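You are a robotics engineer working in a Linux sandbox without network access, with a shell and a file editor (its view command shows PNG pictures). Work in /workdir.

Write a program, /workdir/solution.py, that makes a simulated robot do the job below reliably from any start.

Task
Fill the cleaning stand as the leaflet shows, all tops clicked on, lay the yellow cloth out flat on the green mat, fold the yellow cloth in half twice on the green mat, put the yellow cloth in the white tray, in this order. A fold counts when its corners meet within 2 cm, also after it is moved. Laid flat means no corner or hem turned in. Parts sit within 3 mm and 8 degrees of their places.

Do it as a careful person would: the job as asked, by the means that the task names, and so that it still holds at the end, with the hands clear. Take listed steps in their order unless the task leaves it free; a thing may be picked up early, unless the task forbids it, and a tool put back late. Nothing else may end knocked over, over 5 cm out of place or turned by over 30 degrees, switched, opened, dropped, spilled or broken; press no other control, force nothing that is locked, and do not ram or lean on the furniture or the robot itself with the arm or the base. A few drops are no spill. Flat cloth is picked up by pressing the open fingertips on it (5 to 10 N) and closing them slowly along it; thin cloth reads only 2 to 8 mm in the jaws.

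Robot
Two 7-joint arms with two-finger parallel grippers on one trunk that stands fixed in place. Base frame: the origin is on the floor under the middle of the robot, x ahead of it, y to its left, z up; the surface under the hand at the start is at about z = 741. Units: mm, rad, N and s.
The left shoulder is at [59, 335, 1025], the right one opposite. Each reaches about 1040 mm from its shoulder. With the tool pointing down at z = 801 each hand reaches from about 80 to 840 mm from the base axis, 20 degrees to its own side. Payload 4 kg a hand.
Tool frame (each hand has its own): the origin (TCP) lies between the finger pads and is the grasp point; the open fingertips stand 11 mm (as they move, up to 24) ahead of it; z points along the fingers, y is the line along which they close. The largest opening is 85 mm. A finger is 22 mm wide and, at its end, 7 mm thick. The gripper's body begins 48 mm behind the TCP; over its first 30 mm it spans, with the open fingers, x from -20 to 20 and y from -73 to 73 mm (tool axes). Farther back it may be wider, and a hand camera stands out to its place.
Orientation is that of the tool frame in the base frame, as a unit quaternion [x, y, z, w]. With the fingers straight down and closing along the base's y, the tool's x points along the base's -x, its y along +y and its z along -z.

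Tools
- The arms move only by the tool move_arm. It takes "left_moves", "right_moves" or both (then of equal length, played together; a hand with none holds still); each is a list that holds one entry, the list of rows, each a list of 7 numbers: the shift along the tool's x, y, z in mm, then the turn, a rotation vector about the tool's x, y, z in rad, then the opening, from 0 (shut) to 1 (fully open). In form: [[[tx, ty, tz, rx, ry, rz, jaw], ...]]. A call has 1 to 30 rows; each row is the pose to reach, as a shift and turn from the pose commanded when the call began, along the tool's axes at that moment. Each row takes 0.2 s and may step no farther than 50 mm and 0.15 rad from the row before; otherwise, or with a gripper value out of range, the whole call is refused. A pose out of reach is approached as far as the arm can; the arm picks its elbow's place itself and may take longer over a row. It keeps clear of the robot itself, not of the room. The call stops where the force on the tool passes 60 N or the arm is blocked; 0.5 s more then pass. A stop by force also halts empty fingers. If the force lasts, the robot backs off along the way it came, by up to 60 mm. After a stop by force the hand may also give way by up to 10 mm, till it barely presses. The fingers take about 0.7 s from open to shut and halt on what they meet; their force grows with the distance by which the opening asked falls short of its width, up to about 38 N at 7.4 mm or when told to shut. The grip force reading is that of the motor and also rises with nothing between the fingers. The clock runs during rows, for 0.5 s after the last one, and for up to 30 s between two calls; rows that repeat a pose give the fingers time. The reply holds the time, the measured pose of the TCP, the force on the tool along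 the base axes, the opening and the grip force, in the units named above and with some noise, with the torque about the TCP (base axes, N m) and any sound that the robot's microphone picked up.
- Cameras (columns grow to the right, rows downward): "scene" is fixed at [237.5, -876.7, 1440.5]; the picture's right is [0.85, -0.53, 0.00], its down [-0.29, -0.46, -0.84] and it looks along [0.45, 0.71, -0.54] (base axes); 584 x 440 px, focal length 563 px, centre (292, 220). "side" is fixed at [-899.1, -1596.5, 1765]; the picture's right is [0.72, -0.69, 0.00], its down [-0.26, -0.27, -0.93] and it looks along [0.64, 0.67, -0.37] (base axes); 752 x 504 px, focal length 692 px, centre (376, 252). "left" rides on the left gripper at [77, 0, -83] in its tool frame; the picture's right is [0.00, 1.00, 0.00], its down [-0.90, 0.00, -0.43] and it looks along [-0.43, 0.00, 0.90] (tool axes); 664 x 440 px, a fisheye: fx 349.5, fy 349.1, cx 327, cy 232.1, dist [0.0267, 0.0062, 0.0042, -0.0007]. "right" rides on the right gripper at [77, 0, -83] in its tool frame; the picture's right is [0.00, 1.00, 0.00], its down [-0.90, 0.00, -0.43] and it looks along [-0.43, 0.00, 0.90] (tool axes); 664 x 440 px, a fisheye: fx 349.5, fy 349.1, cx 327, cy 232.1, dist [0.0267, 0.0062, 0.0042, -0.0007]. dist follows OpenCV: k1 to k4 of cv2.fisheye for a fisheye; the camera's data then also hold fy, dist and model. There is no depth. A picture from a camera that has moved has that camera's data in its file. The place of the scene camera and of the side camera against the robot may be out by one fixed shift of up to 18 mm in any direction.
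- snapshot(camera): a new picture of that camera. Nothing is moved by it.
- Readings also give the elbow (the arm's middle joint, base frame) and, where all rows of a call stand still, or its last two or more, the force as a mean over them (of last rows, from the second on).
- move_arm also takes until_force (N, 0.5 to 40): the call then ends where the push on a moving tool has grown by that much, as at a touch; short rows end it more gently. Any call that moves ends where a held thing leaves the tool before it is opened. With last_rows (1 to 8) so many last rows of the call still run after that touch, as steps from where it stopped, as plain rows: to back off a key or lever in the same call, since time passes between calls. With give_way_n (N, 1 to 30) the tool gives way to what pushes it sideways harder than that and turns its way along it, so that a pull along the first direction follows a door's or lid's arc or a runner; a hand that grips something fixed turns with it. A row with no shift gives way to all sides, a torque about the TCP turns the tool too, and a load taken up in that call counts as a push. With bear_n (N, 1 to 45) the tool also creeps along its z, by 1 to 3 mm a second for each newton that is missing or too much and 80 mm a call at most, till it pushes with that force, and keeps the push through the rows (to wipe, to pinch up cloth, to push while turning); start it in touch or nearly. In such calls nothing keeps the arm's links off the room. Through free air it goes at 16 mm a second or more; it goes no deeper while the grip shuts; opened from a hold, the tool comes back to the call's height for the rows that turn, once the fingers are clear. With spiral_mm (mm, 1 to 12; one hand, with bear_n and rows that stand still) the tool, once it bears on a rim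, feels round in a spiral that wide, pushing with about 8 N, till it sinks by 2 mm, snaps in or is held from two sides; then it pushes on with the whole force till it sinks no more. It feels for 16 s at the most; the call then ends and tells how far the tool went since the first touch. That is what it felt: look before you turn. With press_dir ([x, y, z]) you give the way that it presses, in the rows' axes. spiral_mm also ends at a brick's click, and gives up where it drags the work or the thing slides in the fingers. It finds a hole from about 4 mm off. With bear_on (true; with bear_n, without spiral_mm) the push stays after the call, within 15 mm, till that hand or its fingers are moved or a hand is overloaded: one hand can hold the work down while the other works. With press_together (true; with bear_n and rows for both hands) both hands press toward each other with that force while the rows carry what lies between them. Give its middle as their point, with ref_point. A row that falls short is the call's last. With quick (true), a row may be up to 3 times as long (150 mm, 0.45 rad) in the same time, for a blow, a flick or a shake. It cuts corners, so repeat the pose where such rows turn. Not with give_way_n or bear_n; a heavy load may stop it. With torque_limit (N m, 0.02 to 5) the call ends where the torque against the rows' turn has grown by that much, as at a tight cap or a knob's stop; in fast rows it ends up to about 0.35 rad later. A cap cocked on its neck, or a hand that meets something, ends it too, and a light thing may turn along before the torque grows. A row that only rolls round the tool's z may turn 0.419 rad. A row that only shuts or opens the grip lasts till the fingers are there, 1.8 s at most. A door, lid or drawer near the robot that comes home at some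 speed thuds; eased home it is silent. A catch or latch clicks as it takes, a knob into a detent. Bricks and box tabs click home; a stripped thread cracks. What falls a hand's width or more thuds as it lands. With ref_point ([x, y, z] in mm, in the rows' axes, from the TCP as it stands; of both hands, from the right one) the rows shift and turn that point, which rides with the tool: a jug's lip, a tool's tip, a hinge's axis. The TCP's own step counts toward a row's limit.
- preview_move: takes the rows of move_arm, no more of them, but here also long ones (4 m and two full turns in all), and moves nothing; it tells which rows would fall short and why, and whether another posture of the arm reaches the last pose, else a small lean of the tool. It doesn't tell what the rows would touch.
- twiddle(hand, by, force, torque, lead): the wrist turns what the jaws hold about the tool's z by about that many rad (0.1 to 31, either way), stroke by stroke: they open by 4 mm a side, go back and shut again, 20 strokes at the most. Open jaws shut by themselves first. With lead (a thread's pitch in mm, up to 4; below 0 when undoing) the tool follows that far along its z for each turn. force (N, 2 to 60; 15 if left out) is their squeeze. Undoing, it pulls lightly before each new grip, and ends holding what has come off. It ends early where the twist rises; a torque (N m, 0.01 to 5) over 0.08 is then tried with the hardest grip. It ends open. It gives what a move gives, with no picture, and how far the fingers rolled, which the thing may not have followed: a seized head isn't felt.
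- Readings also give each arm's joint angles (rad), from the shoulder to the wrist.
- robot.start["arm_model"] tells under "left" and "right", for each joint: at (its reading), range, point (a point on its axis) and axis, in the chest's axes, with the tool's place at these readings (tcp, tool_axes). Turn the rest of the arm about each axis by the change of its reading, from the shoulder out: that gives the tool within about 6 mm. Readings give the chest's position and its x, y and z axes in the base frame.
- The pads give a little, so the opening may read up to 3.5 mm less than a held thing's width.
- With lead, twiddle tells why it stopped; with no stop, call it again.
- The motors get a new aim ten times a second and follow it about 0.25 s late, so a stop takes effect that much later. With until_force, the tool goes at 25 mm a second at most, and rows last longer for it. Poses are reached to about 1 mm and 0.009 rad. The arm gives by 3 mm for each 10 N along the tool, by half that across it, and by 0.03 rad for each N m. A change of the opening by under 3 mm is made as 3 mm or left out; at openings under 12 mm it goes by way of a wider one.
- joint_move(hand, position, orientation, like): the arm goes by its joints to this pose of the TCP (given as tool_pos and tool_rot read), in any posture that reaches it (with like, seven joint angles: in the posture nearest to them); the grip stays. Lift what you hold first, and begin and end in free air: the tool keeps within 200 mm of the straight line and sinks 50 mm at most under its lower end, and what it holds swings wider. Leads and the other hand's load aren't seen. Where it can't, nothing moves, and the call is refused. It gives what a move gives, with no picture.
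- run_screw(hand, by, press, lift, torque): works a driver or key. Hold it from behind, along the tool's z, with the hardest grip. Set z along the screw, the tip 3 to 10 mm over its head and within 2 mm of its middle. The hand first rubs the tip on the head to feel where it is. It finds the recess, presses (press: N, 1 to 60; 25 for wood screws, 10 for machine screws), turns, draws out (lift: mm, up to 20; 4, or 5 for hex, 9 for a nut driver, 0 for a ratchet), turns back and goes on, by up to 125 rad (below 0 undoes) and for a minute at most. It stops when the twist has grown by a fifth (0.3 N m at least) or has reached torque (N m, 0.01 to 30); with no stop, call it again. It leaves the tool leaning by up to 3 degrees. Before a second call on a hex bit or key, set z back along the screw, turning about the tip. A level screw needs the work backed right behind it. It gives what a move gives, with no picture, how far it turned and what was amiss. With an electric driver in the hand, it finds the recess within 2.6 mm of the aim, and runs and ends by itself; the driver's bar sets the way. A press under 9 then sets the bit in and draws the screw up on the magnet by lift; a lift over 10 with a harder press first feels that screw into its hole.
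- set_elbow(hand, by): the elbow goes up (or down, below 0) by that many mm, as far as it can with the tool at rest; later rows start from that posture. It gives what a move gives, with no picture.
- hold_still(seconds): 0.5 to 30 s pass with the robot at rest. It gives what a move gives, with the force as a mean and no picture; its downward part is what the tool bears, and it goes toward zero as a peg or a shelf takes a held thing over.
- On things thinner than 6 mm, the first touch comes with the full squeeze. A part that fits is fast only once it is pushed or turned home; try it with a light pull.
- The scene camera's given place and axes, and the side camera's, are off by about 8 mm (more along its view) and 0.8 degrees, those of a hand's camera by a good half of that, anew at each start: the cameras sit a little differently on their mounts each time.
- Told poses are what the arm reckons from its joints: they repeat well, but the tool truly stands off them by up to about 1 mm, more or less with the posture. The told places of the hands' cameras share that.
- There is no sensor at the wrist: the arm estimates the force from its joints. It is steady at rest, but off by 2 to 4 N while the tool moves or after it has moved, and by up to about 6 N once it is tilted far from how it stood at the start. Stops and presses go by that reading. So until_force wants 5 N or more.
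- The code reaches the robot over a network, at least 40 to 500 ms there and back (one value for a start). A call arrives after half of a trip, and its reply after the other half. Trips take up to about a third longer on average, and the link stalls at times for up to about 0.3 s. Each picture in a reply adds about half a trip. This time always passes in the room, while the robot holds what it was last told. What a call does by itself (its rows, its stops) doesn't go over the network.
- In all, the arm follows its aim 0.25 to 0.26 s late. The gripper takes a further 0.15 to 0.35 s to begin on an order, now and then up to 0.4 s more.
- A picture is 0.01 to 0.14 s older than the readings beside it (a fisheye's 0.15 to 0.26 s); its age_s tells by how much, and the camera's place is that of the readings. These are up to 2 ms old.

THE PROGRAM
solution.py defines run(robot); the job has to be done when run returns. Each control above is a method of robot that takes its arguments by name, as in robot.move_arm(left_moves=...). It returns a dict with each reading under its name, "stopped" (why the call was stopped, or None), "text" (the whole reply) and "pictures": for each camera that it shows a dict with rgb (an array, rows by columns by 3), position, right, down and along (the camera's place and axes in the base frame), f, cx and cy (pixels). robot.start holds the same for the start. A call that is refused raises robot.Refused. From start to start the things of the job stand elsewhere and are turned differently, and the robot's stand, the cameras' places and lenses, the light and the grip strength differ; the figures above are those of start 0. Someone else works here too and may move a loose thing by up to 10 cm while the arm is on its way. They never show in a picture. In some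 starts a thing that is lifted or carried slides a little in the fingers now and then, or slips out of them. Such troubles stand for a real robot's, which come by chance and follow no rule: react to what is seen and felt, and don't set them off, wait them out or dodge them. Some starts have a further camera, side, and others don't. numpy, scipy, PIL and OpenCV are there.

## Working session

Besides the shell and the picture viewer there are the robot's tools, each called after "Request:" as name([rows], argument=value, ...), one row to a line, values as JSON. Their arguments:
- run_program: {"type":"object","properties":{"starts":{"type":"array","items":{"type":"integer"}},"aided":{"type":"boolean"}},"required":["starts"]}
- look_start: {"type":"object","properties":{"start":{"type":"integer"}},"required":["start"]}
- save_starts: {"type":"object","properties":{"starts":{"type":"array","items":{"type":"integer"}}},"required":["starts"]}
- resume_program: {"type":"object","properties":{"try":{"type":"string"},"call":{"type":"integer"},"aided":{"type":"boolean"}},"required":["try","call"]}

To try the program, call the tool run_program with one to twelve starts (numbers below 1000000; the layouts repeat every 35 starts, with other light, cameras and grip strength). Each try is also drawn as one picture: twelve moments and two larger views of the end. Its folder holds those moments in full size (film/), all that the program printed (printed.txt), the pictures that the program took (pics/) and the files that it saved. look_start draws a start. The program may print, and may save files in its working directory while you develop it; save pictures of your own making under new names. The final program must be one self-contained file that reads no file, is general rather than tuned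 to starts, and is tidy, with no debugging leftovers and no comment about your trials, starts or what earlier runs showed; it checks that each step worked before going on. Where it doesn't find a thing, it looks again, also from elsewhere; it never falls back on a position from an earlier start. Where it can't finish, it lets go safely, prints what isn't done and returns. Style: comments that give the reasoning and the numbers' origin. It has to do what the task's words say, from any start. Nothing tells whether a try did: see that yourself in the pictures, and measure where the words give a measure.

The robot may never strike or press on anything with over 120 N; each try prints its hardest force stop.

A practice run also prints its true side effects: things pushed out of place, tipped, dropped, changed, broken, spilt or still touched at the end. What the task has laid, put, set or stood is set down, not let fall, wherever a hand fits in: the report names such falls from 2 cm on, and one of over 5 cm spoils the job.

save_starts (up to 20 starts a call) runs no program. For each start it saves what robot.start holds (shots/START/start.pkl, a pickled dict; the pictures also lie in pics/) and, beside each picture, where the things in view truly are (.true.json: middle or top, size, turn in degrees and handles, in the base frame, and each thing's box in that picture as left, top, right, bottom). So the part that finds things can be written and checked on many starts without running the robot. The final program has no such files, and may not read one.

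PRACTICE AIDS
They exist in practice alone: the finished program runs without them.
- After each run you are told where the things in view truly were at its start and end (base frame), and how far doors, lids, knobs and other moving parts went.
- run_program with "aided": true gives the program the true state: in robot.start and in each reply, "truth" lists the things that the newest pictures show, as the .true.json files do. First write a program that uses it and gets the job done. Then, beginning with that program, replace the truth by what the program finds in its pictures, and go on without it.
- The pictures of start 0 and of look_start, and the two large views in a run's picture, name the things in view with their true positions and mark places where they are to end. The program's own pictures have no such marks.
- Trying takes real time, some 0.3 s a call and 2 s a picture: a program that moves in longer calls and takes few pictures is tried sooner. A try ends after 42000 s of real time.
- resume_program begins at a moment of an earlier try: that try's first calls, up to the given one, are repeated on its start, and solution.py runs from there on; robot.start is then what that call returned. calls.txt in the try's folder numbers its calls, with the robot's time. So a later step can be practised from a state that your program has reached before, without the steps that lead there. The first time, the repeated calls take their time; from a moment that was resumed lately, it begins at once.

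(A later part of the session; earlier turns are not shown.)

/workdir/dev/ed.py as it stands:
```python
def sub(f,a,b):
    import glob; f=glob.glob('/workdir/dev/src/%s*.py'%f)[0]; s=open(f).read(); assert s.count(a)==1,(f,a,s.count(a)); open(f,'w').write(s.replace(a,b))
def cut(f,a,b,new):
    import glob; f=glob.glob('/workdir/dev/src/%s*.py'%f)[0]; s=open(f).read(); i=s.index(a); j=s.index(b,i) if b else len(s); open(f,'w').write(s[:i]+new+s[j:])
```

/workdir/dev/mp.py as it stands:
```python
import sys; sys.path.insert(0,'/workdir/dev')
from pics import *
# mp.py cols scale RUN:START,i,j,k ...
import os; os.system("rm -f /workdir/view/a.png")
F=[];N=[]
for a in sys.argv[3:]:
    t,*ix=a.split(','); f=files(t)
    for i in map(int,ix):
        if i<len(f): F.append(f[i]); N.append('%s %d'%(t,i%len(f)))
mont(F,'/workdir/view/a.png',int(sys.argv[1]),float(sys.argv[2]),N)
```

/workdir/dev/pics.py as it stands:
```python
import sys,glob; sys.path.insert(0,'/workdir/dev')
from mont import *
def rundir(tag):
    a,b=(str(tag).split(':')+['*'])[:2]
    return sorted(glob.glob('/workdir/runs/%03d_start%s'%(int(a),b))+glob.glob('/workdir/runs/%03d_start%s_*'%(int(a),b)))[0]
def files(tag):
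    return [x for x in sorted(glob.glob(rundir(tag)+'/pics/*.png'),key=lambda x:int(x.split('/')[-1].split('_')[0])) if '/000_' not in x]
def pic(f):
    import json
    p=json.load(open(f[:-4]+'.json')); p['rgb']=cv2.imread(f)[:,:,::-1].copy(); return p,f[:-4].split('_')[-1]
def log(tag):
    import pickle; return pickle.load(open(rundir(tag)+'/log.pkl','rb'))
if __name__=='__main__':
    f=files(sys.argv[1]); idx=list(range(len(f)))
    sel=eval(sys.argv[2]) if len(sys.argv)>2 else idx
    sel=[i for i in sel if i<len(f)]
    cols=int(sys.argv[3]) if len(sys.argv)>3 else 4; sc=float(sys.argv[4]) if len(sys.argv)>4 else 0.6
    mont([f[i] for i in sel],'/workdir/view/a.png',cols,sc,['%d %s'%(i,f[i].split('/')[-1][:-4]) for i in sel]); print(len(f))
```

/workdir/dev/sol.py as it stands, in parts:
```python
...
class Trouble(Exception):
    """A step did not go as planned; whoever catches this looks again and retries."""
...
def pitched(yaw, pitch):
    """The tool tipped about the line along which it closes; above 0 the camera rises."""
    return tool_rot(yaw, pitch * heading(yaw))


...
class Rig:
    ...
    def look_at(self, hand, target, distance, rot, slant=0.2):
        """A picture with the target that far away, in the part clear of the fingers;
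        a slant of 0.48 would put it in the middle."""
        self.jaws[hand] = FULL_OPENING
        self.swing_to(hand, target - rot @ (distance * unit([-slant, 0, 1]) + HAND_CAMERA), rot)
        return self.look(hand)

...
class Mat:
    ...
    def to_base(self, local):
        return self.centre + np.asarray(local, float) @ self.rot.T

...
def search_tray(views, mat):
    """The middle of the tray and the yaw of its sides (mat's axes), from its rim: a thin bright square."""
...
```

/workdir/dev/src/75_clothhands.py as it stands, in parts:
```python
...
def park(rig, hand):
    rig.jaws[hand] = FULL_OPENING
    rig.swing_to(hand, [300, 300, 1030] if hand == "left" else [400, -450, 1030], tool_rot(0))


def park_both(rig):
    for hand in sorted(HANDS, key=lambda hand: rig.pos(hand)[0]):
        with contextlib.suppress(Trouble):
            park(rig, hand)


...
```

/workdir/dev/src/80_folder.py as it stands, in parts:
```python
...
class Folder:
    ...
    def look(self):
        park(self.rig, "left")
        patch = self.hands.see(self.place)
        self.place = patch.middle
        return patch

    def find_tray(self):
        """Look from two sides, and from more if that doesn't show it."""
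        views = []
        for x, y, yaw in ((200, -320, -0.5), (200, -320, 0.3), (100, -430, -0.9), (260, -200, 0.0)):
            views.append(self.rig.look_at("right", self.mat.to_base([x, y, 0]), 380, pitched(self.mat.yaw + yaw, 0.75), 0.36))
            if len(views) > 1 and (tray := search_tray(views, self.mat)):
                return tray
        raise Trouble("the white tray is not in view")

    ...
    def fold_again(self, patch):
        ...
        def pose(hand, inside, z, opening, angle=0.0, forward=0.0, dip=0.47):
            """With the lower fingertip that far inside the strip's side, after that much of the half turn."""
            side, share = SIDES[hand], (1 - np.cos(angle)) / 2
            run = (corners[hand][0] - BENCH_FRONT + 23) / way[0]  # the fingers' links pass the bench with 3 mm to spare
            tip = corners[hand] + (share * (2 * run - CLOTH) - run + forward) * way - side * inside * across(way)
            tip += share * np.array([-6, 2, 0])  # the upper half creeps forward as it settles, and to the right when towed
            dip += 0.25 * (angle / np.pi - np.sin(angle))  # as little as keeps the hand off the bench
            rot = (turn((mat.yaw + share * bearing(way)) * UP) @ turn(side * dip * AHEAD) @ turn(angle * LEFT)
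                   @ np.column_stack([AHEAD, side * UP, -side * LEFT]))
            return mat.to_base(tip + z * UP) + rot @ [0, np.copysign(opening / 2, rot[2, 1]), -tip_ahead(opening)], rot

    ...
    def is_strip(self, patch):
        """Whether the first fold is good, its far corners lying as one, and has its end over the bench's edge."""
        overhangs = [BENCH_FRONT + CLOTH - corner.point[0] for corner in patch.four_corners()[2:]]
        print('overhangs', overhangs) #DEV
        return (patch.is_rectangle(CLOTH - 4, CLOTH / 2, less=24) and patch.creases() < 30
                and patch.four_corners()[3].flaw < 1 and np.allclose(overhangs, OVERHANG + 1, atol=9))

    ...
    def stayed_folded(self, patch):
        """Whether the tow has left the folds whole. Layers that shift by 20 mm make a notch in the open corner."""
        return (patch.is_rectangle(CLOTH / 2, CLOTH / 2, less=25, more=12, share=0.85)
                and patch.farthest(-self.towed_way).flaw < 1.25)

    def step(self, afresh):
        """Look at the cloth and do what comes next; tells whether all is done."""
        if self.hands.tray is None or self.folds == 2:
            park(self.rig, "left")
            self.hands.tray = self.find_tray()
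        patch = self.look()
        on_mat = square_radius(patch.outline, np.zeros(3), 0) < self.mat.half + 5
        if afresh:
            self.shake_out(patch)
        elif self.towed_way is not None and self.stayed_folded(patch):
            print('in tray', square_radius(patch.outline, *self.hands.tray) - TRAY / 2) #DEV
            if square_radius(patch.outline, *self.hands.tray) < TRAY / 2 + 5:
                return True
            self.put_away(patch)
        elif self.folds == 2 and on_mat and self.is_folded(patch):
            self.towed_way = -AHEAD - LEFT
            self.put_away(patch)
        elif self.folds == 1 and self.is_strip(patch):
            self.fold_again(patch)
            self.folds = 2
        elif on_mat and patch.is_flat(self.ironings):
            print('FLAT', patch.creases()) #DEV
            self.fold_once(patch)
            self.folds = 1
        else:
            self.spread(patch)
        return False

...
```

```bash
cd /workdir && cat dev/src/30_mat.py && grep -n "def seen_from_above" -A16 dev/src/*.py && dev/d.sh 89 '*' '\] mat \[' 220
```

```text
# ---------------------------------------------------------------- mat and camera calibration

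MAT_THICKNESS = 2.0
# The workplace, from the middle of the mat in the mat's axes: the bench's front and left
# edges, the wall beside it (found by touch), and the nearest that the leaflet stands.
BENCH_FRONT, BENCH_LEFT, WALL, LEAFLET = -244.0, 528.0, 551.0, 210.0


class Mat:
    """The green mat. Its axes (x away from the robot, y to the left) are the bench's."""

    def __init__(self, x, y, z, yaw, side):
        self.centre = np.array([x, y, z])
        self.z, self.bench_z, self.yaw, self.half = z, z - MAT_THICKNESS, yaw, side / 2
        self.rot = turn(UP * yaw)

    def to_base(self, local):
        return self.centre + np.asarray(local, float) @ self.rot.T

    def to_local(self, point):
        return (np.asarray(point, float) - self.centre) @ self.rot

    def ground(self, point):
        return self.z if np.abs(self.to_local(point)[:2]).max() < self.half else self.bench_z


def green(view):
    return view.hued(115, 165, 0.2)


def rough_mat(views, z):
    """The square round the green seen in the views, taking it to lie at height z."""
    points = [view.on_plane(outline(found[0]), z)[:, :2]
              for view in views if (found := blobs(green(view), 8000))]
    if not points:
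        raise Trouble("the green mat is not in view")
    (x, y), size, degrees = cv2.minAreaRect(np.vstack(points).astype(np.float32))
    return Mat(x, y, z, wrap(4 * np.radians(degrees)) / 4, max(size))


def mat_edge_pixels(view, mat, search):
    """Where green meets grey near the mat's expected edges: pixels and edge numbers."""
    along = np.linspace(25 - mat.half, mat.half - 25, 40)  # the corners are rounded
    sides = np.repeat(np.arange(4), len(along))
    out = np.array([heading(side * np.pi / 2) for side in sides])
    edge = out * mat.half + np.cross(UP, out) * np.tile(along, 4)[:, None]
    pixels = view.project(mat.to_base(edge))
    across = unit(view.project(mat.to_base(edge + out)) - pixels)
    offsets = np.arange(-search - 4, search + 4.1, 0.5)
    colours = sample(view.colour, pixels[:, None] + across[:, None] * offsets[:, None])
    greenness = 0.7 * colours[..., 1] - colours[..., 0]
    shift, _ = peak_offsets(-ndimage.gaussian_filter1d(greenness, 2.0, axis=1, order=1), offsets)
    pixels = pixels + across * shift[:, None]
    inner, outer = pixels - 4 * across, pixels + 4 * across
    clean = (view.inside(pixels, 6) & (sample(green(view).astype(np.float32), inner) > 0.9)
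             & (sample(view.saturation, outer) < 0.15) & (sample(view.value, outer) > 0.6))
    return pixels[clean], sides[clean]


def finger_edges(opening):
    """Straight outline edges of the fully open pads, as (start, end, outward) in tool axes:
    each pad's far edge, the inner edge of its tip, and the near edge of its tip."""
    # The pad is 22 mm wide with rounded corners, and ends 11 mm ahead of the TCP.
    far, near, tip, half = -10.4, 8.8, 11.0, opening / 2
    edges = np.array([[[far, half, -15], [far, half, 6], [-1, -1, 0]],
                      [[-7, half, tip], [7, half, tip], [0, -1, 1]],
                      [[near, half + 1, tip], [near, half + 5, tip], [1, 0, 1]]])
    return np.vstack([edges, edges * [1, -1, 1]])


def finger_edge_pixels(views, search):
    """Pixels on each of finger_edges. The fingers stay put in one hand's pictures,
    so the median picture shows them on an even ground."""
    view = views[0]
    image = np.median([v.colour[..., 1] for v in views], axis=0)
    offsets, found = np.arange(-search, search + 0.1, 0.5), []
    for start, end, outward in finger_edges(view.opening):
        points = np.linspace(start, end, 10)
        pixels = view.project_tool(points)
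        across = unit(pixels[-1] - pixels[0])[::-1] * [1, -1]
        across *= np.sign(across @ (view.project_tool(points[5] + outward) - pixels[5]))
        profiles = np.log(0.1 + sample(image, pixels[:, None] + across * offsets[:, None]))
        shift, _ = peak_offsets(ndimage.gaussian_filter1d(profiles, 2.0, axis=1, order=1), offsets)
        found.append(pixels + across * shift[:, None])
    return found


def calibrate(views, mat):
    """Fit the mat and both cameras so that its edges and the fingers agree in all views."""
    numbers = np.r_[mat.centre, mat.yaw, 2 * mat.half, np.zeros(14)]
    # A hand camera sits about 4.5 mm and 0.008 rad off its told place; 1 % for the lens.
    expected = np.tile([4.5] * 3 + [0.008] * 3 + [0.01], 2)
    by_hand = [[view for view in views if view.hand == hand] for hand in HANDS]

    def apply(values):
        mounts = dict(zip(HANDS, values[5:].reshape(2, 7)))
        for view in views:
            view.remount(mounts[view.hand])
        return Mat(*values[:5]), mounts

    def misfit(values, edges, fingers):
        trial, errors = apply(values)[0], []
        for view, (pixels, sides) in zip(views, edges):
            out = np.column_stack([np.cos(sides * np.pi / 2), np.sin(sides * np.pi / 2)])
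            seen, eye = trial.to_local(view.on_plane(pixels, trial.z)), trial.to_local(view.pos)
            # From beyond an edge, the green ends at the foot of the mat's side.
            side_face = np.maximum(out @ eye[:2] - trial.half, 0) * MAT_THICKNESS / eye[2]
            error = np.sum(seen[:, :2] * out, axis=1) - trial.half - side_face
            errors.append(error * view.focal[0] * eye[2] / np.sum((seen - eye) ** 2, axis=1))
        for (view, *_), found in zip(by_hand, fingers):
            for edge, pixels in zip(finger_edges(view.opening), found):
                start, end = view.tool_pos + edge[:2] @ view.tool_rot.T - view.pos
                errors.append(2 * view.focal[0] * view.rays(pixels) @ unit(np.cross(start, end)))
        return np.concatenate(errors + [4 * values[5:] / expected])

    for search, finger_search in ((30, 0), (8, 0), (4, 12), (3, 3)):
        mat = apply(numbers)[0]
        edges = [mat_edge_pixels(view, mat, search) for view in views]
        fingers = [finger_edge_pixels(own, finger_search) for own in by_hand if finger_search]
        fit = least_squares(misfit, numbers, args=(edges, fingers), loss="soft_l1",
                            x_scale=np.r_[1, 1, 1, 0.003, 1, expected / 4])
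        numbers = fit.x
    if len(fit.fun) < 400 or np.median(np.abs(fit.fun)) > 1.0:
        raise Trouble("the mat's edges do not agree between the views")
    calibrate.fit = fit #DEV
    return apply(numbers)


dev/src/45_partsight.py:106:def seen_from_above(views, images, unknown, grid):
dev/src/45_partsight.py-107-    """The mean of what the views show at each grid point; 0 where none sees it."""
dev/src/45_partsight.py-108-    total, count = 0.0, 0.0
dev/src/45_partsight.py-109-    for view, image, mask in zip(views, images, unknown):
dev/src/45_partsight.py-110-        pixels = view.project(grid)
dev/src/45_partsight.py-111-        weight = view.inside(pixels) * sample((~mask).astype(np.float32), pixels)
dev/src/45_partsight.py-112-        total, count = total + weight * sample(image, pixels), count + weight
dev/src/45_partsight.py-113-    return (total / np.maximum(count, min(len(views), 2))).astype(np.float32)
dev/src/45_partsight.py-114-
dev/src/45_partsight.py-115-
dev/src/45_partsight.py-116-def off_bench(view, mat):
dev/src/45_partsight.py-117-    pixels = np.dstack(np.indices(view.value.shape)[::-1])
dev/src/45_partsight.py-118-    x = mat.to_local(view.on_plane(pixels, mat.z + 10))[..., 0]
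dev/src/45_partsight.py-119-    return (x < BENCH_FRONT - 5) | (x > LEAFLET + 30)
dev/src/45_partsight.py-120-
dev/src/45_partsight.py-121-
dev/src/45_partsight.py-122-def search_part(shape, views, unknown, mat):
## 140
## 141
## 153
## 155
## 156
## 158
## 159
## 160
## 164
## 166
## 167
## 168
```

```bash
cd /workdir && grep -h '\] mat \[' runs/089_*/debug.txt | cut -c1-220; ls runs/089_start159/pics | head -8; cd dev; python3 mp.py 3 0.6 89:159,6,7,8,9,10,0; grep -n "STAND DONE" ../runs/089_start159/debug.txt
```

```text
[54|p14] mat [585.83   9.87 748.91] -3.3597211099310216 398.8429437751576 [ 1.02  1.15 -1.67 -0.14  0.35 -0.21 -0.02] [ 0.12 -6.09  3.11 -0.04 -0.19  0.24 -0.25] 0.2541341630559488
[54|p14] mat [635.99  48.29 750.74] 6.558374805518304 398.6928318870802 [-1.09  4.22  0.02 -0.98 -0.22 -0.11 -0.  ] [-1.22 -6.03 -0.39 -0.04  0.16 -0.08 -0.11] 0.14788815204581518
[54|p14] mat [606.69 -64.19 736.27] -2.7142967089397576 398.4823335109207 [2.8  1.19 2.99 0.45 0.58 0.28 0.22] [-1.75 -0.02  3.69 -0.08 -0.05  1.01 -0.13] 0.3228679755970644
[54|p14] mat [589.61 -26.36 745.05] -0.4760265993652532 398.5780206452297 [ 3.33 -1.41 -6.77 -0.14  0.06 -0.13  0.4 ] [-1.46  3.79 -5.95 -0.23  0.51  0.38  0.04] 0.19105674040490594
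[54|p14] mat [584.6  -14.92 734.28] -3.726324801031399 399.6294229938084 [ 8.89 -7.96  3.68 -0.29 -0.24  0.16 -0.04] [-0.19 -1.89 -7.13  0.05  0.69 -0.09  0.02] 0.15635759164681887
[54|p14] mat [586.76   9.73 737.71] 3.791978618652264 398.2089849299875 [ 0.65  2.78  6.14 -0.18  0.   -0.16  0.26] [-0.59 -5.49 -8.05  0.33 -0.4   0.22 -0.11] 0.16206311583416522
[54|p14] mat [603.27 -22.78 735.99] -4.952348895089145 400.9260092090791 [-0.81 -1.43 -4.5  -0.4  -0.16  0.2  -0.6 ] [ 4.49 -3.25  6.55 -0.34  0.24 -0.06 -0.55] 0.16801864131502608
[54|p14] mat [620.47  22.46 744.61] -6.7630566316878955 399.0695536910097 [ 6.58 -2.42  7.4  -0.09  0.22  0.13 -0.01] [ 2.15 -5.4  -2.16 -0.37 -0.03 -0.22 -0.  ] 0.2000776178316375
[54|p14] mat [623.41 -87.99 736.9 ] -4.075212115835734 398.9653600118076 [ 5.16  1.98 -3.4  -0.25  0.32 -0.3  -0.34] [-2.57  1.13 -6.88  0.22  0.56 -0.2   0.03] 0.16135226499865363
[54|p14] mat [625.62 -33.37 747.11] -5.819237603159103 399.1654092476917 [ 3.73  1.22 -4.   -0.08  0.21  0.17 -0.03] [-2.53 -2.12  2.32 -0.34  0.13  0.02 -0.43] 0.18535451780724246
[54|p14] mat [592.69  48.59 745.16] 0.5362311174484102 398.6855182897962 [ 4.45  0.93  5.14 -0.15  0.1   0.05 -0.42] [-0.91 -0.39  6.88 -0.48 -0.01 -0.52 -0.08] 0.15737020177102856
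[54|p14] mat [636.54 100.65 741.72] -2.1796133895661196 399.93581528841526 [ 7.17  1.78 11.81  0.13  0.15 -0.32 -0.5 ] [-6.39 -0.46 -4.21  0.   -0.05 -0.17 -0.3 ] 0.21530288500997644
000_left.json
000_left.png
000_right.json
000_right.png
000_scene.json
000_scene.png
000_side.json
000_side.png
218:[405|p95] STAND DONE
```

View /workdir/view/a.png

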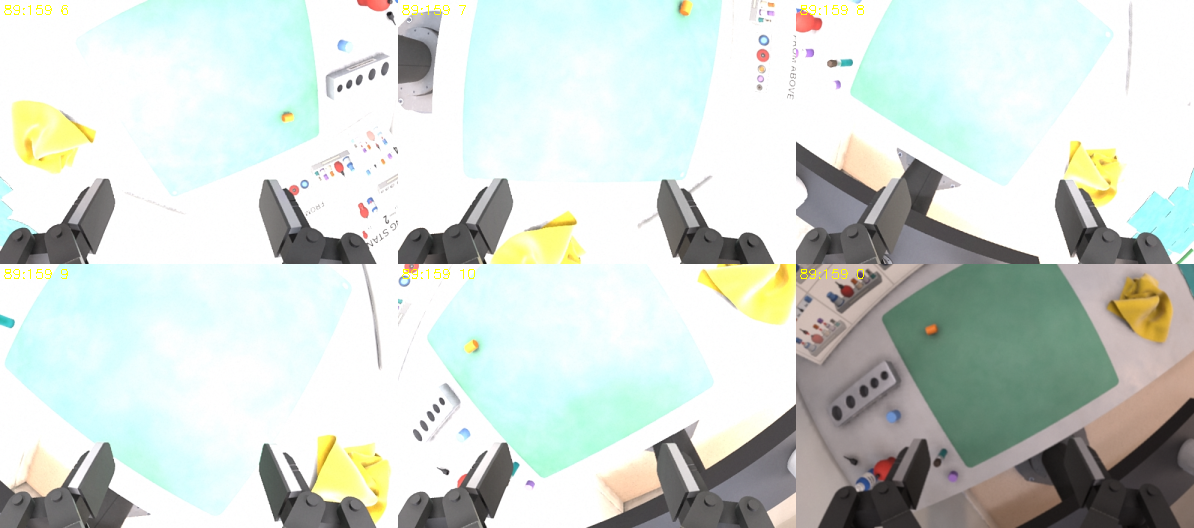

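```bash
cd /workdir && python3 - <<'E'
import sys; sys.path.insert(0,'dev')
from ed import *
cut('80','''        """Look from two sides, and from more if that doesn't show it."""''','''        raise Trouble("the white tray is not in view")''','''        """Look from two sides, and from more if that doesn't show it. In a picture
        that is too bright, white and grey look alike; then the other hand's camera has to do."""
        for hand, yaws in (("right", (-0.5, 0.3, -0.9)), ("left", (-0.8, -1.3, -0.4))):
            park_both(self.rig)
            views = []
            for yaw in yaws:
                rot = pitched(self.mat.yaw + yaw, 0.75)
                views.append(self.rig.look_at(hand, self.mat.to_base([200, -320, 0]), 380, rot, 0.36))
                if len(views) > 1 and (tray := search_tray(views, self.mat)):
                    return tray
''')
sub('80','''            park(self.rig, "left")
            self.hands.tray = self.find_tray()''','''            self.hands.tray = self.find_tray()''')
sub('80','np.array([-6, 2, 0])','np.array([-6, 3.5, 0])')
sub('80','CLOTH / 2, less=24) and','CLOTH / 2, less=24, more=11) and')
sub('80','less=25, more=12, share=0.85','less=25, more=9, share=0.85')
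E
cat dev/ed.py; grep -n "def find_tray" -A16 dev/src/80_folder.py; cat dev/e20.py; cat dev/build.sh
```

```text
def sub(f,a,b):
    import glob; f=glob.glob('/workdir/dev/src/%s*.py'%f)[0]; s=open(f).read(); assert s.count(a)==1,(f,a,s.count(a)); open(f,'w').write(s.replace(a,b))
def cut(f,a,b,new):
    import glob; f=glob.glob('/workdir/dev/src/%s*.py'%f)[0]; s=open(f).read(); i=s.index(a); j=s.index(b,i) if b else len(s); open(f,'w').write(s[:i]+new+s[j:])
28:    def find_tray(self):
29-        """Look from two sides, and from more if that doesn't show it. In a picture
30-        that is too bright, white and grey look alike; then the other hand's camera has to do."""
31-        for hand, yaws in (("right", (-0.5, 0.3, -0.9)), ("left", (-0.8, -1.3, -0.4))):
32-            park_both(self.rig)
33-            views = []
34-            for yaw in yaws:
35-                rot = pitched(self.mat.yaw + yaw, 0.75)
36-                views.append(self.rig.look_at(hand, self.mat.to_base([200, -320, 0]), 380, rot, 0.36))
37-                if len(views) > 1 and (tray := search_tray(views, self.mat)):
38-                    return tray
39-        raise Trouble("the white tray is not in view")
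40-
41-    def lay_abreast(self, end, way, hang, drag, half=0.0, yaw=0.0, left_lower=0.0):
42-        """Lift the cloth with both hands until it hangs free, turn to face `yaw`, stretch it to twice
43-        `half` if it is held closer, and lay it out toward `way`; the hands' middle ends at `end`."""
44-        hands = self.hands
TIME_LIMIT=3000
def main(robot): final_run(robot)
#!/bin/bash
# usage: build.sh [experiment.py]  (no arg: final)
cd /workdir
if [ -z "$1" ]; then cat dev/src/*.py | grep -v '#DEV' > solution.py
else cat dev/src/*.py | sed 's/^def run(robot)/def final_run(robot)/' > solution.py; cat dev/logwrap.py "$@" >> solution.py; fi
cat dev/src/*.py > dev/sol.py
python3 -m py_compile solution.py
```

```bash
cd /workdir && cat dev/src/00_head.py dev/src/05_gripper.py dev/src/55_bench.py
```

```text
"""Fill the cleaning stand, then spread, fold and put away the yellow cloth."""
import contextlib
import itertools

import cv2
import numpy as np
from scipy import ndimage
from scipy.optimize import least_squares
from scipy.spatial.transform import Rotation

HANDS = ("left", "right")
UP = np.array([0.0, 0.0, 1.0])
FULL_OPENING = 85.0


class Trouble(Exception):
    """A step did not go as planned; whoever catches this looks again and retries."""


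# ---------------------------------------------------------------- geometry

def norm(v):
    return float(np.linalg.norm(v))


def unit(v):
    v = np.asarray(v, float)
    return v / np.maximum(np.linalg.norm(v, axis=-1, keepdims=True), 1e-9)


def wrap(angle):
    return (angle + np.pi) % (2 * np.pi) - np.pi


def heading(angle):
    return np.array([np.cos(angle), np.sin(angle), 0.0])


def bearing(v):
    return float(np.arctan2(v[1], v[0]))


def at_height(p, z):
    return np.array([p[0], p[1], z], float)


def turn(rotvec):
    return cv2.Rodrigues(np.asarray(rotvec, float))[0]


def rotvec_of(rot):
    return Rotation.from_matrix(rot).as_rotvec()


def swing(a, b):
    """Rotation vector of the shortest turn that takes unit vector a to b."""
    axis = np.cross(a, b)
    return unit(axis) * np.arctan2(norm(axis), np.dot(a, b))


def tool_rot(yaw, lean=(0.0, 0.0, 0.0)):
    """Fingers down with the camera's side toward `yaw`, then tipped so that the
    fingers point toward the level vector `lean` by its length in rad."""
    x = heading(yaw)
    return turn(np.cross(lean, UP)) @ np.column_stack([x, np.cross(x, UP), -UP])


def pitched(yaw, pitch):
    """The tool tipped about the line along which it closes; above 0 the camera rises."""
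    return tool_rot(yaw, pitch * heading(yaw))


def yaw_and_lean(rot):
    """The inverse of tool_rot."""
    tip = swing(-UP, rot[:, 2])
    return bearing(turn(-tip) @ rot[:, 0]), np.cross(UP, tip)



# ---------------------------------------------------------------- the gripper's shape

HAND_CAMERA = np.array([77.0, 0.0, -83.0])


def tip_ahead(opening):
    """How far the fingertips stand ahead of the TCP. The fingers swing on 57 mm links,
    which gives the stated 24 mm when nearly shut and 11 mm when wide open."""
    return 24 - 57.15 + np.sqrt(57.15 ** 2 - (opening / 2 - 5.8) ** 2)


def finger_boxes(opening):
    """Boxes (lowest and highest corner, tool axes) round both pads, knuckles and links."""
    half, tip = opening / 2, tip_ahead(opening)
    one = np.array([[[-11, half, tip - 40], [11, half + 12, tip]],
                    [[-14, half, tip - 62], [14, half + 31, tip - 37]],
                    [[-20, 10, -100], [20, 62 + 0.3 * half, tip - 55]]])
    return np.vstack([one, np.sort(one * [1, -1, 1], axis=1)])


# The rest of the hand, measured with the other hand's camera: its body and wrist, the box
# on its back, the camera, and the module above the camera.
HAND_BOXES = np.array([[[-40, -40, -200], [40, 40, -95]], [[-48, -48, -330], [48, 48, -200]],
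                       [[-55, -22, -120], [-30, 22, -84]], [[20, -17, -114], [98, 17, -82]],
                       [[30, -48, -168], [80, 48, -140]], [[-20, -35, -100], [20, 35, -48]]], float)


def box_corners(boxes):
    return np.array([list(itertools.product(*box.T)) for box in boxes])


def gap_to_boxes(points, boxes):
    """The least distance from any of the points to any of the boxes; below 0 inside."""
    beyond = np.maximum(boxes[:, 0] - points[:, None], points[:, None] - boxes[:, 1])
    gaps = np.linalg.norm(np.maximum(beyond, 0), axis=2) + np.minimum(beyond.max(axis=2), 0)
    return float(gaps.min(initial=np.inf))


# ---------------------------------------------------------------- what is where on the bench

TOOL_FRAME = (np.zeros(3), np.eye(3))


class Bench:
    """The last known places of the stand and of the loose and the fitted parts."""

    def __init__(self, mat):
        self.mat, self.stand = mat, None
        self.loose, self.fitted = {}, set()
        self.placed = set()  # let go of in the stand, whether or not it stayed there

    def missing(self):
        return [shape for shape in (*BODIES, *TOPS) if shape not in self.fitted]

    def seat(self, shape):
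        """The part where it belongs."""
        body, height = TOPS.get(shape, (shape, 0.0))[:2]
        return Part(shape, self.stand.hole(body) + UP * (height - HOLE_DEPTH))

    def parts(self, without=None):
        return [part for part in [*self.loose.values(), *map(self.seat, self.fitted)] if part.shape is not without]

    def cloud(self, without=None):
        return np.vstack([self.stand.cloud()] + [part.cloud() for part in self.parts(without)])

    def hand_corners(self, pose, opening):
        boxes = np.vstack([HAND_BOXES, finger_boxes(opening)])
        return self.mat.to_local(pose[0] + box_corners(boxes) @ pose[1].T)

    def wall_gap(self, pose, opening):
        return WALL - self.hand_corners(pose, opening)[..., 1].max()

    def clearance(self, pose, opening, cloud, held=None):
        """How near the hand, and what it holds, come to the things, the wall and the leaflet."""
        pos, rot = pose
        boxes = np.vstack([HAND_BOXES, finger_boxes(opening)])
        corners = self.hand_corners(pose, opening)
        room = min(WALL - corners[..., 1].max(), corners[:len(HAND_BOXES), :, 2].min(),
                   np.maximum(LEAFLET - corners @ [1, 0, -0.2], -corners[..., 1]).min())  # it leans back, on the left
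        if held:
            boxes = np.vstack([boxes, [[held.cloud().min(0), held.cloud().max(0)]]])
        return min(room, gap_to_boxes((cloud[np.linalg.norm(cloud - pos, axis=1) < 220] - pos) @ rot, boxes))

    def hidden(self, view, shape, place=None):
        """Pixels that say nothing about a part: the fingers, parts of its own colour,
        and whatever stands in front of its place."""
        reach = np.inf if place is None else norm((place - view.pos)[:2])
        clouds = [other.cloud() for other in self.parts(shape)
                  if shape is NOZZLE or other.shape.mark_paint in shape.paints
                  or norm((other.middle - view.pos)[:2]) < reach + 3]
        if shape is NOZZLE:  # the stand's holes and flanks are dark too
            clouds.append(self.stand.cloud())
        return view.own_fingers() | view.covered_by(clouds)

    def search(self, shapes, views):
        """Look for these loose parts in turn; returns the weight of all the matches."""
        for shape in shapes:
            self.loose.pop(shape, None)
        total = 0.0
        for shape in shapes:
            part, weight = search_part(shape, views, [self.hidden(view, shape) for view in views], self.mat)
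            if part:
                self.loose[shape], total = part, total + weight
        return total

    def survey(self, views):
        self.stand, quality = search_stand(views, self.mat)
        print('stand', quality, ERR(self.stand)) #DEV
        if quality < 0.45:
            raise Trouble("the cleaning stand is not in view")
        self.loose = {}
        self.fitted |= {shape for shape in self.placed - self.fitted if self.seen_seated(shape, views)}
        # A body and its cap have one colour and could pass for each other, so both orders are tried.
        for group in ([BULB], [SPRAY, SPRAY_CAP], [TUBE, SWAB_CAP], [BRUSH], [DROPPER_CAP], [GLUE], [NOZZLE]):
            orders = itertools.permutations([shape for shape in group if shape not in self.fitted])
            readings = [(self.search(order, views), dict(self.loose)) for order in orders]
            self.loose = max(readings, key=lambda reading: reading[0])[1]
        print('SURVEY', [(s.name, ERR(p)) for s, p in self.loose.items() if BAD(p)], [s.name for s in BODIES + list(TOPS) if s not in self.loose and s not in self.fitted]) #DEV

    def sight(self, part, views, freedoms, floor=-np.inf, held=None):
        """A close look at a part that should be within a few mm of `part`."""
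        unknown = [self.hidden(view, part.shape, part.middle) | view.covered_by([held.cloud()] if held else [])
                   for view in views]
        found, _, share = Matcher(part.shape, views, unknown, floor).settle(part, freedoms)
        print('sight', part.shape.name, found.middle - part.middle, 'share %.2f' % share, ERR(found)) #DEV
        return found if share > 0.5 and norm(found.middle - part.middle) < 12 else None

    def seen_seated(self, shape, views, held=None):
        return self.sight(self.seat(shape), views, np.eye(6)[:2], self.stand.top[2], held)

    def align_stand(self, places):
        """Update the stand from where some of its holes, or the bodies in them, were seen."""
        def nudged(by):
            return Stand(self.stand.top + [by[0], by[1], 0], self.stand.yaw + by[2] / 100)

        def misfit(by):
            return np.concatenate([(nudged(by).hole(shape) - place)[:2] for shape, place in places.items()] + [0.1 * by])

        self.stand = nudged(least_squares(misfit, np.zeros(3), loss="soft_l1", f_scale=0.5).x)
        print('align', misfit(np.zeros(3))[:-3], ERR(self.stand)) #DEV

    def find_hole(self, body, view, held):
        blocked = view.own_fingers() | view.covered_by([part.cloud() for part in self.parts() + [held]])
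        places = {shape: centre for shape, (_, radius) in HOLES.items() if shape not in self.fitted
                  and (centre := measure_hole(view, self.stand.hole(shape), radius, blocked)) is not None}
        if body not in places:
            raise Trouble("the stand is no longer where it was")
        self.align_stand(places)
        return places[body]

    def find_body(self, body, views):
        """Where a fitted body stands: it has 1 mm of play in its hole."""
        seen = {shape: self.seen_seated(shape, views) for shape in BODIES if shape in self.fitted}
        if not seen[body]:
            raise Trouble(f"the {body.name} is no longer where it was")
        self.align_stand({shape: part.foot for shape, part in seen.items() if part})
        return seen[body].foot

    def free_spot(self, near):
        """A clear place on the mat to set a part down and take it anew."""
        cloud = self.cloud()[:, :2]
        spots = self.mat.to_base([[x, y, 0] for x in range(-140, -30, 25) for y in range(-60, 150, 25)])
        return max(spots, key=lambda spot: min(np.linalg.norm(cloud - spot[:2], axis=1).min(), 130)
                   - 0.1 * norm(spot - near))
```

```bash
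cd /workdir && cat dev/src/60_fitter.py
```

```text
# ---------------------------------------------------------------- filling the stand

# A quarter turn of a part between two grips is split unevenly: leaning by 35 degrees with
# the camera underneath, or by 55 with it on top, the hand stays 25 mm off the bench.
TIPPING = (np.radians(55), np.radians(-35))
FINGER_GAPS = (7.0, 3.5)  # on each side of a part while the fingers pass it: usual, and in a tight spot
HIGH = 210.0  # a height of the TCP from which the arm can swing freely over the filled stand


class Fitter:
    """Fills the stand with the left hand. A held part is kept in the tool's frame."""

    hand = "left"

    def __init__(self, rig, bench):
        self.rig, self.bench, self.mat = rig, bench, bench.mat
        self.arm = rig.arms[self.hand]
        self.held, self.unclicked = None, set()
        self.tried = []  # the tool's axes in the grips that were begun since a part was last caught

    def in_hand(self):
        return self.held and self.held.carried(TOOL_FRAME, self.rig.pose(self.hand))

    def rise(self, height):
        """Go straight up until the TCP is at least that high above the bench."""
        pos, rot = self.rig.pose(self.hand)
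        heights = [z for z in (self.mat.z + min(height, 160), self.mat.z + height) if z > pos[2] + 5]
        if heights:
            self.rig.travel({self.hand: [(self.arm.within_reach(at_height(pos, z), rot) if z > self.mat.z + 160
                                          else at_height(pos, z), rot) for z in heights]}, within=8)

    def survey(self, attempt=0):
        """Look at the left half of the bench from several sides, and differently each time."""
        self.rise(HIGH)
        views = []
        for x, y, yaw, pitch in ((-70, 320, -0.3, 0.25), (-50, 290, -1.57, 0.1), (-50, 340, -1.4, -0.35),
                                 (-70, 330, -2.2, -0.15), (-60, 60, -1.2, 0.1), (60, 150, -2.0, -0.2))[:6 if attempt else 4]:
            target = self.mat.to_base([x, y, 0] + 30 * np.sign(attempt) * heading(2.4 * attempt))
            views.append(self.rig.look_at(self.hand, target, 360, pitched(self.mat.yaw + yaw, pitch)))
        self.bench.survey(views)

    def swing_over(self, pos, rot):
        self.rise(HIGH)
        off_wall = self.mat.rot[:, 1] * min(WALL - 130 - self.mat.to_local(pos)[1], 0)
        self.rig.swing_to(self.hand, at_height(pos + off_wall, self.mat.z + HIGH), rot)

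    def way_across(self, pos, rot):
        """Up, across and down to a pose, as low as clears everything: less far to fall."""
        start, cloud, opening = self.rig.pose(self.hand), self.bench.cloud(), self.rig.opening(self.hand)
        shares = np.linspace(0, 1, 12 + int(norm(pos - start[0]) / 20))
        for z in max(start[0][2], pos[2]) + np.arange(0, 170, 10):
            ends = (at_height(start[0], z), start[1]), (at_height(pos, z), rot)
            # No height helps against the wall, so the need is no more than the wall leaves.
            if all(self.bench.clearance(pose, opening, cloud, self.held)
                   >= min(10, self.bench.clearance(pose, opening, cloud[:0]))
                   and not (self.held and self.held.carried(TOOL_FRAME, pose).lowest() < self.mat.z + 10)
                   for pose in (self.arm.between(*ends, share) for share in shares)):
                break
        way = [self.arm.between(*ends, share) for share in np.linspace(0, 1, 6)[1:-1]]
        way = [(p + self.mat.rot[:, 1] * min(self.bench.wall_gap((p, r), opening) - 25, 0), r) for p, r in way]
        # The arm cuts corners unless it pauses at them.
        return [ends[0], ends[0], *way, ends[1], ends[1], (pos, rot)]

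    def cross(self, pos, rot):
        """Go to a pose. Where rows would let the elbow drift to the wall, it is swung back at
        each stage; the tool sways by up to 25 mm meanwhile, so the stages are that much higher."""
        rig, hand, way = self.rig, self.hand, self.way_across(pos, rot)
        if not rig.spares_wall(rig.steps({hand: way}, 45.0)[hand], margin=25):
            print('staged') #DEV
            for stage, stage_rot in way[1:-2]:
                rig.go(hand, self.arm.within_reach(stage + 25 * UP, stage_rot), stage_rot, within=15)
                rig.swing_to(hand, *rig.pose(hand))
            way = way[-3:]
        rig.travel({hand: way})

    def grip_pose(self, part, yaw, pitch, roll):
        shape = part.shape
        rot = turn(part.axis * roll) @ pitched(yaw, pitch)
        tipping = pitch in TIPPING
        if tipping:  # less deep, so that the pads' corners clear the bench after the turn too
            reach = shape.grip + 3
            tips = part.at(reach if rot[:, 2] @ part.axis < 0 else shape.height - reach)
        elif part.upright:
            tips = part.at(shape.grip)
        else:
            tips = (part.middle if part.endwise(rot) else part.at(shape.grip + 6)) + 8 * rot[:, 2]
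        lowest = tips[2] - 11 * abs(rot[2, 0]) - (shape.radius + 14) * abs(rot[2, 1])
        way_out = rot[:, 0] / rot[2, 0] if tipping else UP
        tips = tips + way_out * max(self.mat.ground(tips) + 1.5 - lowest, 0)
        return tips - tip_ahead(part.width(rot)) * rot[:, 2], rot

    def plan_grip(self, part):
        """The handiest grip that has room, as position, rotation and opening; None if there
        is none. One that lets a lying part be stood up is best; one by its ends only gets it out."""
        if part.lying:
            to_foot = bearing(-part.axis)
            ways = [(to_foot + side * np.pi + skew, pitch, roll,
                     (0 if pitch in TIPPING else 3 + 3 * abs(pitch)) + 12 * abs(skew) + 20 * abs(roll))
                    for side in (0, 1) for pitch in (TIPPING[side], 0, -0.25, -0.45, 0.3, 0.55, 0.75)
                    for skew in (0, -0.3, 0.3) for roll in (0, -0.12, 0.12, -0.22, 0.22)]
            ways += [(to_foot + side * np.pi / 2, pitch, 0, 16 + 5 * abs(pitch))
                     for side in (-1, 1) for pitch in (0, -0.15, -0.3, -0.45, 0.3, 0.55)]
        else:
            ways = [(self.mat.yaw - np.pi / 2 + off, pitch, 0, 1.5 * abs(off) + 10 * abs(pitch) * part.upright)
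                    for off in np.arange(-0.8, 2.9, 0.2)
                    for pitch in ((0, -0.15, -0.3, -0.42, 0.2) if part.upright else TIPPING)]
        cloud, best = self.bench.cloud(part.shape), (-np.inf, None)
        for yaw, pitch, roll, cost in sorted(ways, key=lambda way: way[3]):
            pos, rot = self.grip_pose(part, yaw, pitch, roll)
            cost += 20 * (sum(np.allclose(rot, other, atol=0.15) for other in self.tried) // 2)
            for gap in FINGER_GAPS:
                # Room is worth a unit of cost for each mm, up to 12 mm outside the fingers.
                opening = part.width(rot) + 2 * gap
                if 12 + gap - cost <= best[0] or opening > FULL_OPENING:
                    continue
                room = min(self.bench.clearance((pos + UP * height, rot), opening, cloud) for height in (0, 20, 45))
                worth = min(room, 12, 3 * room - 8) + gap - cost
                if room > 0 and worth > best[0] and all(self.rig.can_work_at(self.hand, pos + UP * height, rot)
                                                        for height in (0, 100)):
                    best = (worth, (pos, rot, opening))
                    note = (yaw, pitch, roll, room, gap) #DEV
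        if best[1]: print('grip plan', np.array(note)) #DEV
        return best[1]

    def close_look(self, shape, pos, rot):
        """Look at a loose part from just above: it may have been moved meanwhile."""
        part, cloud = self.bench.loose[shape], self.bench.cloud()
        pos = at_height(pos, part.cloud()[:, 2].max() + 50)
        while pos[2] < self.mat.z + HIGH and self.bench.clearance((pos, rot), self.rig.opening(self.hand), cloud) < 0:
            pos[2] += 15
        self.cross(pos, rot)
        view = self.rig.look(self.hand)
        seen = self.bench.sight(part, [view], sliding(part))
        if not seen:
            raise Trouble(f"the {shape.name} is no longer where it was")
        self.bench.loose[shape] = right_way_round(seen, view)
        return self.bench.loose[shape]

    def approach(self, shape):
        """Bring the hand over a loose part; returns the pose in which to grip it."""
        for _ in range(3):
            part = self.bench.loose[shape]
            if not (grip := self.plan_grip(part)):
                break
            pos, rot, self.rig.jaws[self.hand] = grip
            self.tried.append(rot)
            self.swing_over(pos, rot)
            if shape in CAPS and part.lying and rot[2, 0] < -0.5:  # the camera would see neither end
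                yaw = yaw_and_lean(rot)[0]
                self.close_look(shape, pos + 25 * heading(yaw), tool_rot(yaw))
            seen = self.close_look(shape, pos, rot)
            if seen.axis @ part.axis > 0.98:
                return pos + seen.at(shape.grip + 6) - part.at(shape.grip + 6), rot
        raise Trouble(f"there is no way to grip the {shape.name}")

    def pick(self, shape):
        rig, hand = self.rig, self.hand
        pos, rot = self.approach(shape)
        width, endwise = self.bench.loose[shape].width(rot), self.bench.loose[shape].endwise(rot)
        rig.go(hand, at_height(pos, rig.pos(hand)[2] - 15), rot)
        if rig.feel(hand, pos, rot, force=8, stride=5):
            print('touched at', rig.pos(hand) - pos, rig.force(hand)) #DEV
            if rig.pos(hand)[2] > pos[2] + 3:
                raise Trouble(f"the hand met something on its way to the {shape.name}")
            rig.go(hand, rig.pos(hand) + UP, rot)
        rig.fingers([hand], [width + 4, width + 1, 0, 0])
        print('closed', rig.opening(hand)) #DEV
        if not min(width, 2 * shape.radius) - 4.5 < rig.opening(hand) < width + 2.5:
            raise Trouble(f"the fingers did not close on the {shape.name}")
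        self.held, self.tried = self.bench.loose.pop(shape).carried(rig.pose(hand), TOOL_FRAME), []
        if not endwise:  # closing centres the part between the pads and lines it up with them
            self.held = Part(shape, self.held.foot * [1, 0, 1], unit(self.held.axis * [1, 0, 1]))

    def slide_in_hand(self, view):
        """How far the held part appears to have slid along the pads. From the camera's
        slant, sinking looks the same, so this only tells whether the grip is as planned."""
        shape, part, (x, y, _) = self.held.shape, self.in_hand(), view.tool_rot.T
        freedoms = [np.r_[x, 0, 0, 0]]
        if shape not in (*CAPS, GLUE):  # these show too short a stretch of paint to tell a tilt
            freedoms.append(np.r_[0, 0, 0, y * 2 / shape.height])
        seen, _, share = Matcher(shape, [view], [view.own_fingers() & (shape is NOZZLE)]).settle(part, freedoms)
        print('in hand', shape.name, '%.1f foot %.1f' % ((seen.middle - part.middle) @ x, (seen.foot - part.foot) @ x), '%.1f deg share %.2f' % (np.degrees(swing(part.axis, seen.axis) @ y), share), ERR(part)) #DEV
        return (seen.foot - part.foot) @ x if share > 0.4 else np.inf

    def check_hold(self):
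        if self.rig.opening(self.hand) < 3:
            name, self.held = self.held.shape.name, None
            raise Trouble(f"the {name} slipped out of the fingers")

    def upright_pitch(self):
        """The tool's pitch at which the held part stands upright."""
        return np.arctan2(self.held.axis[0], -self.held.axis[2])

    def let_go(self):
        self.held = None
        opening = self.rig.opening(self.hand)
        self.rig.fingers([self.hand], [opening + 4, opening + 14])

    def set_down(self):
        """Put the held part on the mat: upright if this grip allows it, else lying so that
        the next grip will."""
        rig, hand, shape = self.rig, self.hand, self.held.shape
        spot = self.bench.free_spot(rig.pos(hand))
        pitch = 0.0 if self.held.endwise(np.eye(3)) else self.upright_pitch()
        if not TIPPING[1] - 0.15 < pitch < TIPPING[0] + 0.15:
            pitch -= np.sign(pitch) * (np.pi / 2 - shape.rest_pitch)
        # The hand leans across the arm, where it needs no extra reach.
        rot = pitched(self.arm.outward(spot) - np.pi / 2, np.clip(pitch, TIPPING[1] - 0.15, TIPPING[0] + 0.1))
        part = self.held.carried(TOOL_FRAME, (np.zeros(3), rot))
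        pos = spot - at_height(part.middle, part.lowest())
        self.cross(pos + 12 * UP, rot)
        self.check_hold()
        rig.feel(hand, pos - 10 * UP, rot, stride=2)
        print('set down at', rig.pos(hand) - pos) #DEV
        part = self.in_hand()
        self.bench.loose[shape] = (Part(shape, part.foot) if part.upright else part).resting_on(self.mat.z)
        self.let_go()
        self.rise(HIGH)

    def look_into_stand(self, shape):
        """Views of a part's place from both sides, past its neighbours."""
        stand, seat, views = self.bench.stand, self.bench.seat(shape).foot, []
        along = heading(stand.yaw)
        self.rig.jaws[self.hand] = FULL_OPENING
        self.swing_over(seat, tool_rot(stand.yaw))
        for side in (-1, 1):
            place = at_height(seat + 55 * side * np.cross(UP, along) + 10 * along, self.mat.z + 165)
            self.rig.go(self.hand, self.arm.within_reach(place, tool_rot(stand.yaw)), within=20)
            views.append(self.rig.look(self.hand))
        return views

    def push_from_above(self, shape, foot):
        """For a top too tight for the pads' friction: the shut fingertips press on a cap's lid,
        or on the nozzle's cone just above its shoulder. Tells whether the top clicked."""
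        rig, hand, clicks = self.rig, self.hand, self.rig.clicks
        rot = tool_rot(self.bench.stand.yaw)
        home = foot + UP * ((15 if shape is NOZZLE else shape.height) + tip_ahead(0))
        rig.go(hand, home + 30 * UP, rot, within=1)
        rig.go(hand, home + (TOPS[shape][2] + 4) * UP, rot, within=1)
        rig.fingers([hand], [0])
        rig.feel(hand, home - 3 * UP, rot, stride=3)
        rig.press(hand, 54, home[2] - 4)  # push fits take 45 N at most; the robot stops at 60
        self.let_go()
        self.rise(HIGH)
        return rig.clicks > clicks

    def fit(self, place):
        """Put the held part into its hole, or onto its body, which stands at `place`."""
        rig, hand, bench, shape = self.rig, self.hand, self.bench, self.held.shape
        body, height, tight = TOPS.get(shape, (shape, shape.height - HOLE_DEPTH, 0.0))
        entry = UP * (body.height - height)
        # The fingers close across the stand, and the camera looks from its narrow end.
        rot = pitched(bench.stand.yaw, self.upright_pitch())
        to_tcp = -rot @ self.held.foot
        beside = -45 * np.cross(UP, heading(bench.stand.yaw))
        self.cross(bench.seat(shape).foot + entry + 15 * UP + to_tcp + beside, rot)
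        self.check_hold()
        view = rig.look(hand)
        if abs(self.slide_in_hand(view)) > 3:
            raise Trouble(f"the {shape.name} has slid in the fingers")
        if shape in TOPS:
            seen = bench.seen_seated(body, [view], self.in_hand())
            if not seen or norm((seen.foot - place)[:2]) > 6:
                raise Trouble(f"the {body.name} is no longer where it was")
        else:
            place = bench.find_hole(body, view, self.in_hand())
        home = at_height(place, bench.seat(shape).foot[2]) + to_tcp
        rig.travel({hand: [(home + entry + 15 * UP, rot)] * 2 + [(home + entry + 7 * UP, rot)]}, within=0.6)
        rig.look(hand); print('above', ERR(self.in_hand()), TRUE(shape), TRUE(body), place) #DEV
        clicks = rig.clicks
        for force in (6, 10):  # a graze, or the force reading's own error, may stop the first
            rig.feel(hand, home - 6 * UP, rot, force, stride=3)
            print('touch', rig.pos(hand) - home, rig.state.get('heard')) #DEV
            self.check_hold()
            if rig.pos(hand)[2] < home[2] + tight + 2.5:
                break
        else:
            raise Trouble(f"the {shape.name} caught on its way in")
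        if shape in TOPS and rig.clicks == clicks:
            rig.press(hand, 48, home[2] - 2.5)
        self.let_go()
        bench.placed.add(shape)
        bench.fitted.add(shape)
        if shape in TOPS and rig.clicks == clicks:
            self.unclicked.add(shape)
            if self.push_from_above(shape, home - to_tcp):
                self.unclicked.remove(shape)
        self.rise(HIGH)
        self.confirm(shape, [rig.look(hand)])
        print('placed', TRUE(shape), TRUE(body)) #DEV

    def confirm(self, shape, views):
        """See that a part is in its place, with a closer look if these views don't show it."""
        bench = self.bench
        part = bench.seen_seated(shape, views) or bench.seen_seated(shape, self.look_into_stand(shape))
        if not part:
            bench.fitted.remove(shape)
            self.unclicked.discard(shape)
            raise Trouble(f"the {shape.name} is not in its place")
        return part

    def inspect(self):
        """A last look at the whole stand; a top in its place vouches for the body under it."""
        views = self.look_into_stand(GLUE)
        for shape in (BRUSH, *TOPS):
            part = self.confirm(shape, views)
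            if shape in self.unclicked:
                self.rig.jaws[self.hand] = 2 * shape.radius
                self.swing_over(part.foot, tool_rot(self.bench.stand.yaw))
                if not self.push_from_above(shape, part.foot):
                    raise Trouble(f"the {shape.name} has not clicked on")
                self.unclicked.remove(shape)
        self.rise(HIGH)

    def put_in_place(self, shape):
        """One go at a part: fit it if it stands, else bring it a step nearer to standing."""
        bench = self.bench
        if shape not in bench.loose:
            raise Trouble(f"the {shape.name} is not in view")
        part, place = bench.loose[shape], None
        if not self.plan_grip(part):  # hemmed in, so its nearest neighbour has to make way
            others = [other for other in bench.loose.values() if other is not part and self.plan_grip(other)]
            self.pick(min(others, key=lambda other: norm(other.middle - part.middle), default=part).shape)
            self.set_down()
            return
        if shape in TOPS and part.upright:
            place = bench.find_body(TOPS[shape][0], self.look_into_stand(shape))
        self.pick(shape)
        if self.in_hand().upright:
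            self.fit(place)
        else:
            self.set_down()

    def recover(self, attempt):
        """Put down whatever is held, get clear, and look at everything again."""
        if self.held and self.rig.opening(self.hand) > 3:
            self.rise(min(self.rig.pos(self.hand)[2] - self.mat.z + 40, HIGH))
            self.set_down()
        self.held = None
        if self.rig.jaws[self.hand] == 0:
            self.let_go()
        self.survey(attempt)

    def fill(self):
        setbacks, lost = [], True
        # Nine parts of up to three grips each, and some to spare for slips.
        for _ in range(45):
            try:
                if lost:
                    self.recover(len(setbacks))
                    lost = False
                if not (missing := self.bench.missing()):
                    return self.inspect()
                print('=====', missing[0].name, len(setbacks), self.rig.state['time_s']) #DEV
                self.put_in_place(missing[0])
            except Trouble as trouble:
                print('TROUBLE', trouble) #DEV
                setbacks, lost = setbacks + [str(trouble)], True
                if setbacks.count(str(trouble)) > 5:
                    raise
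        raise Trouble("the stand takes too many tries")
```

```bash
cd /workdir && dev/build.sh dev/e20.py && cp -r dev/src dev/src_r90
```

```text
(no output)
```

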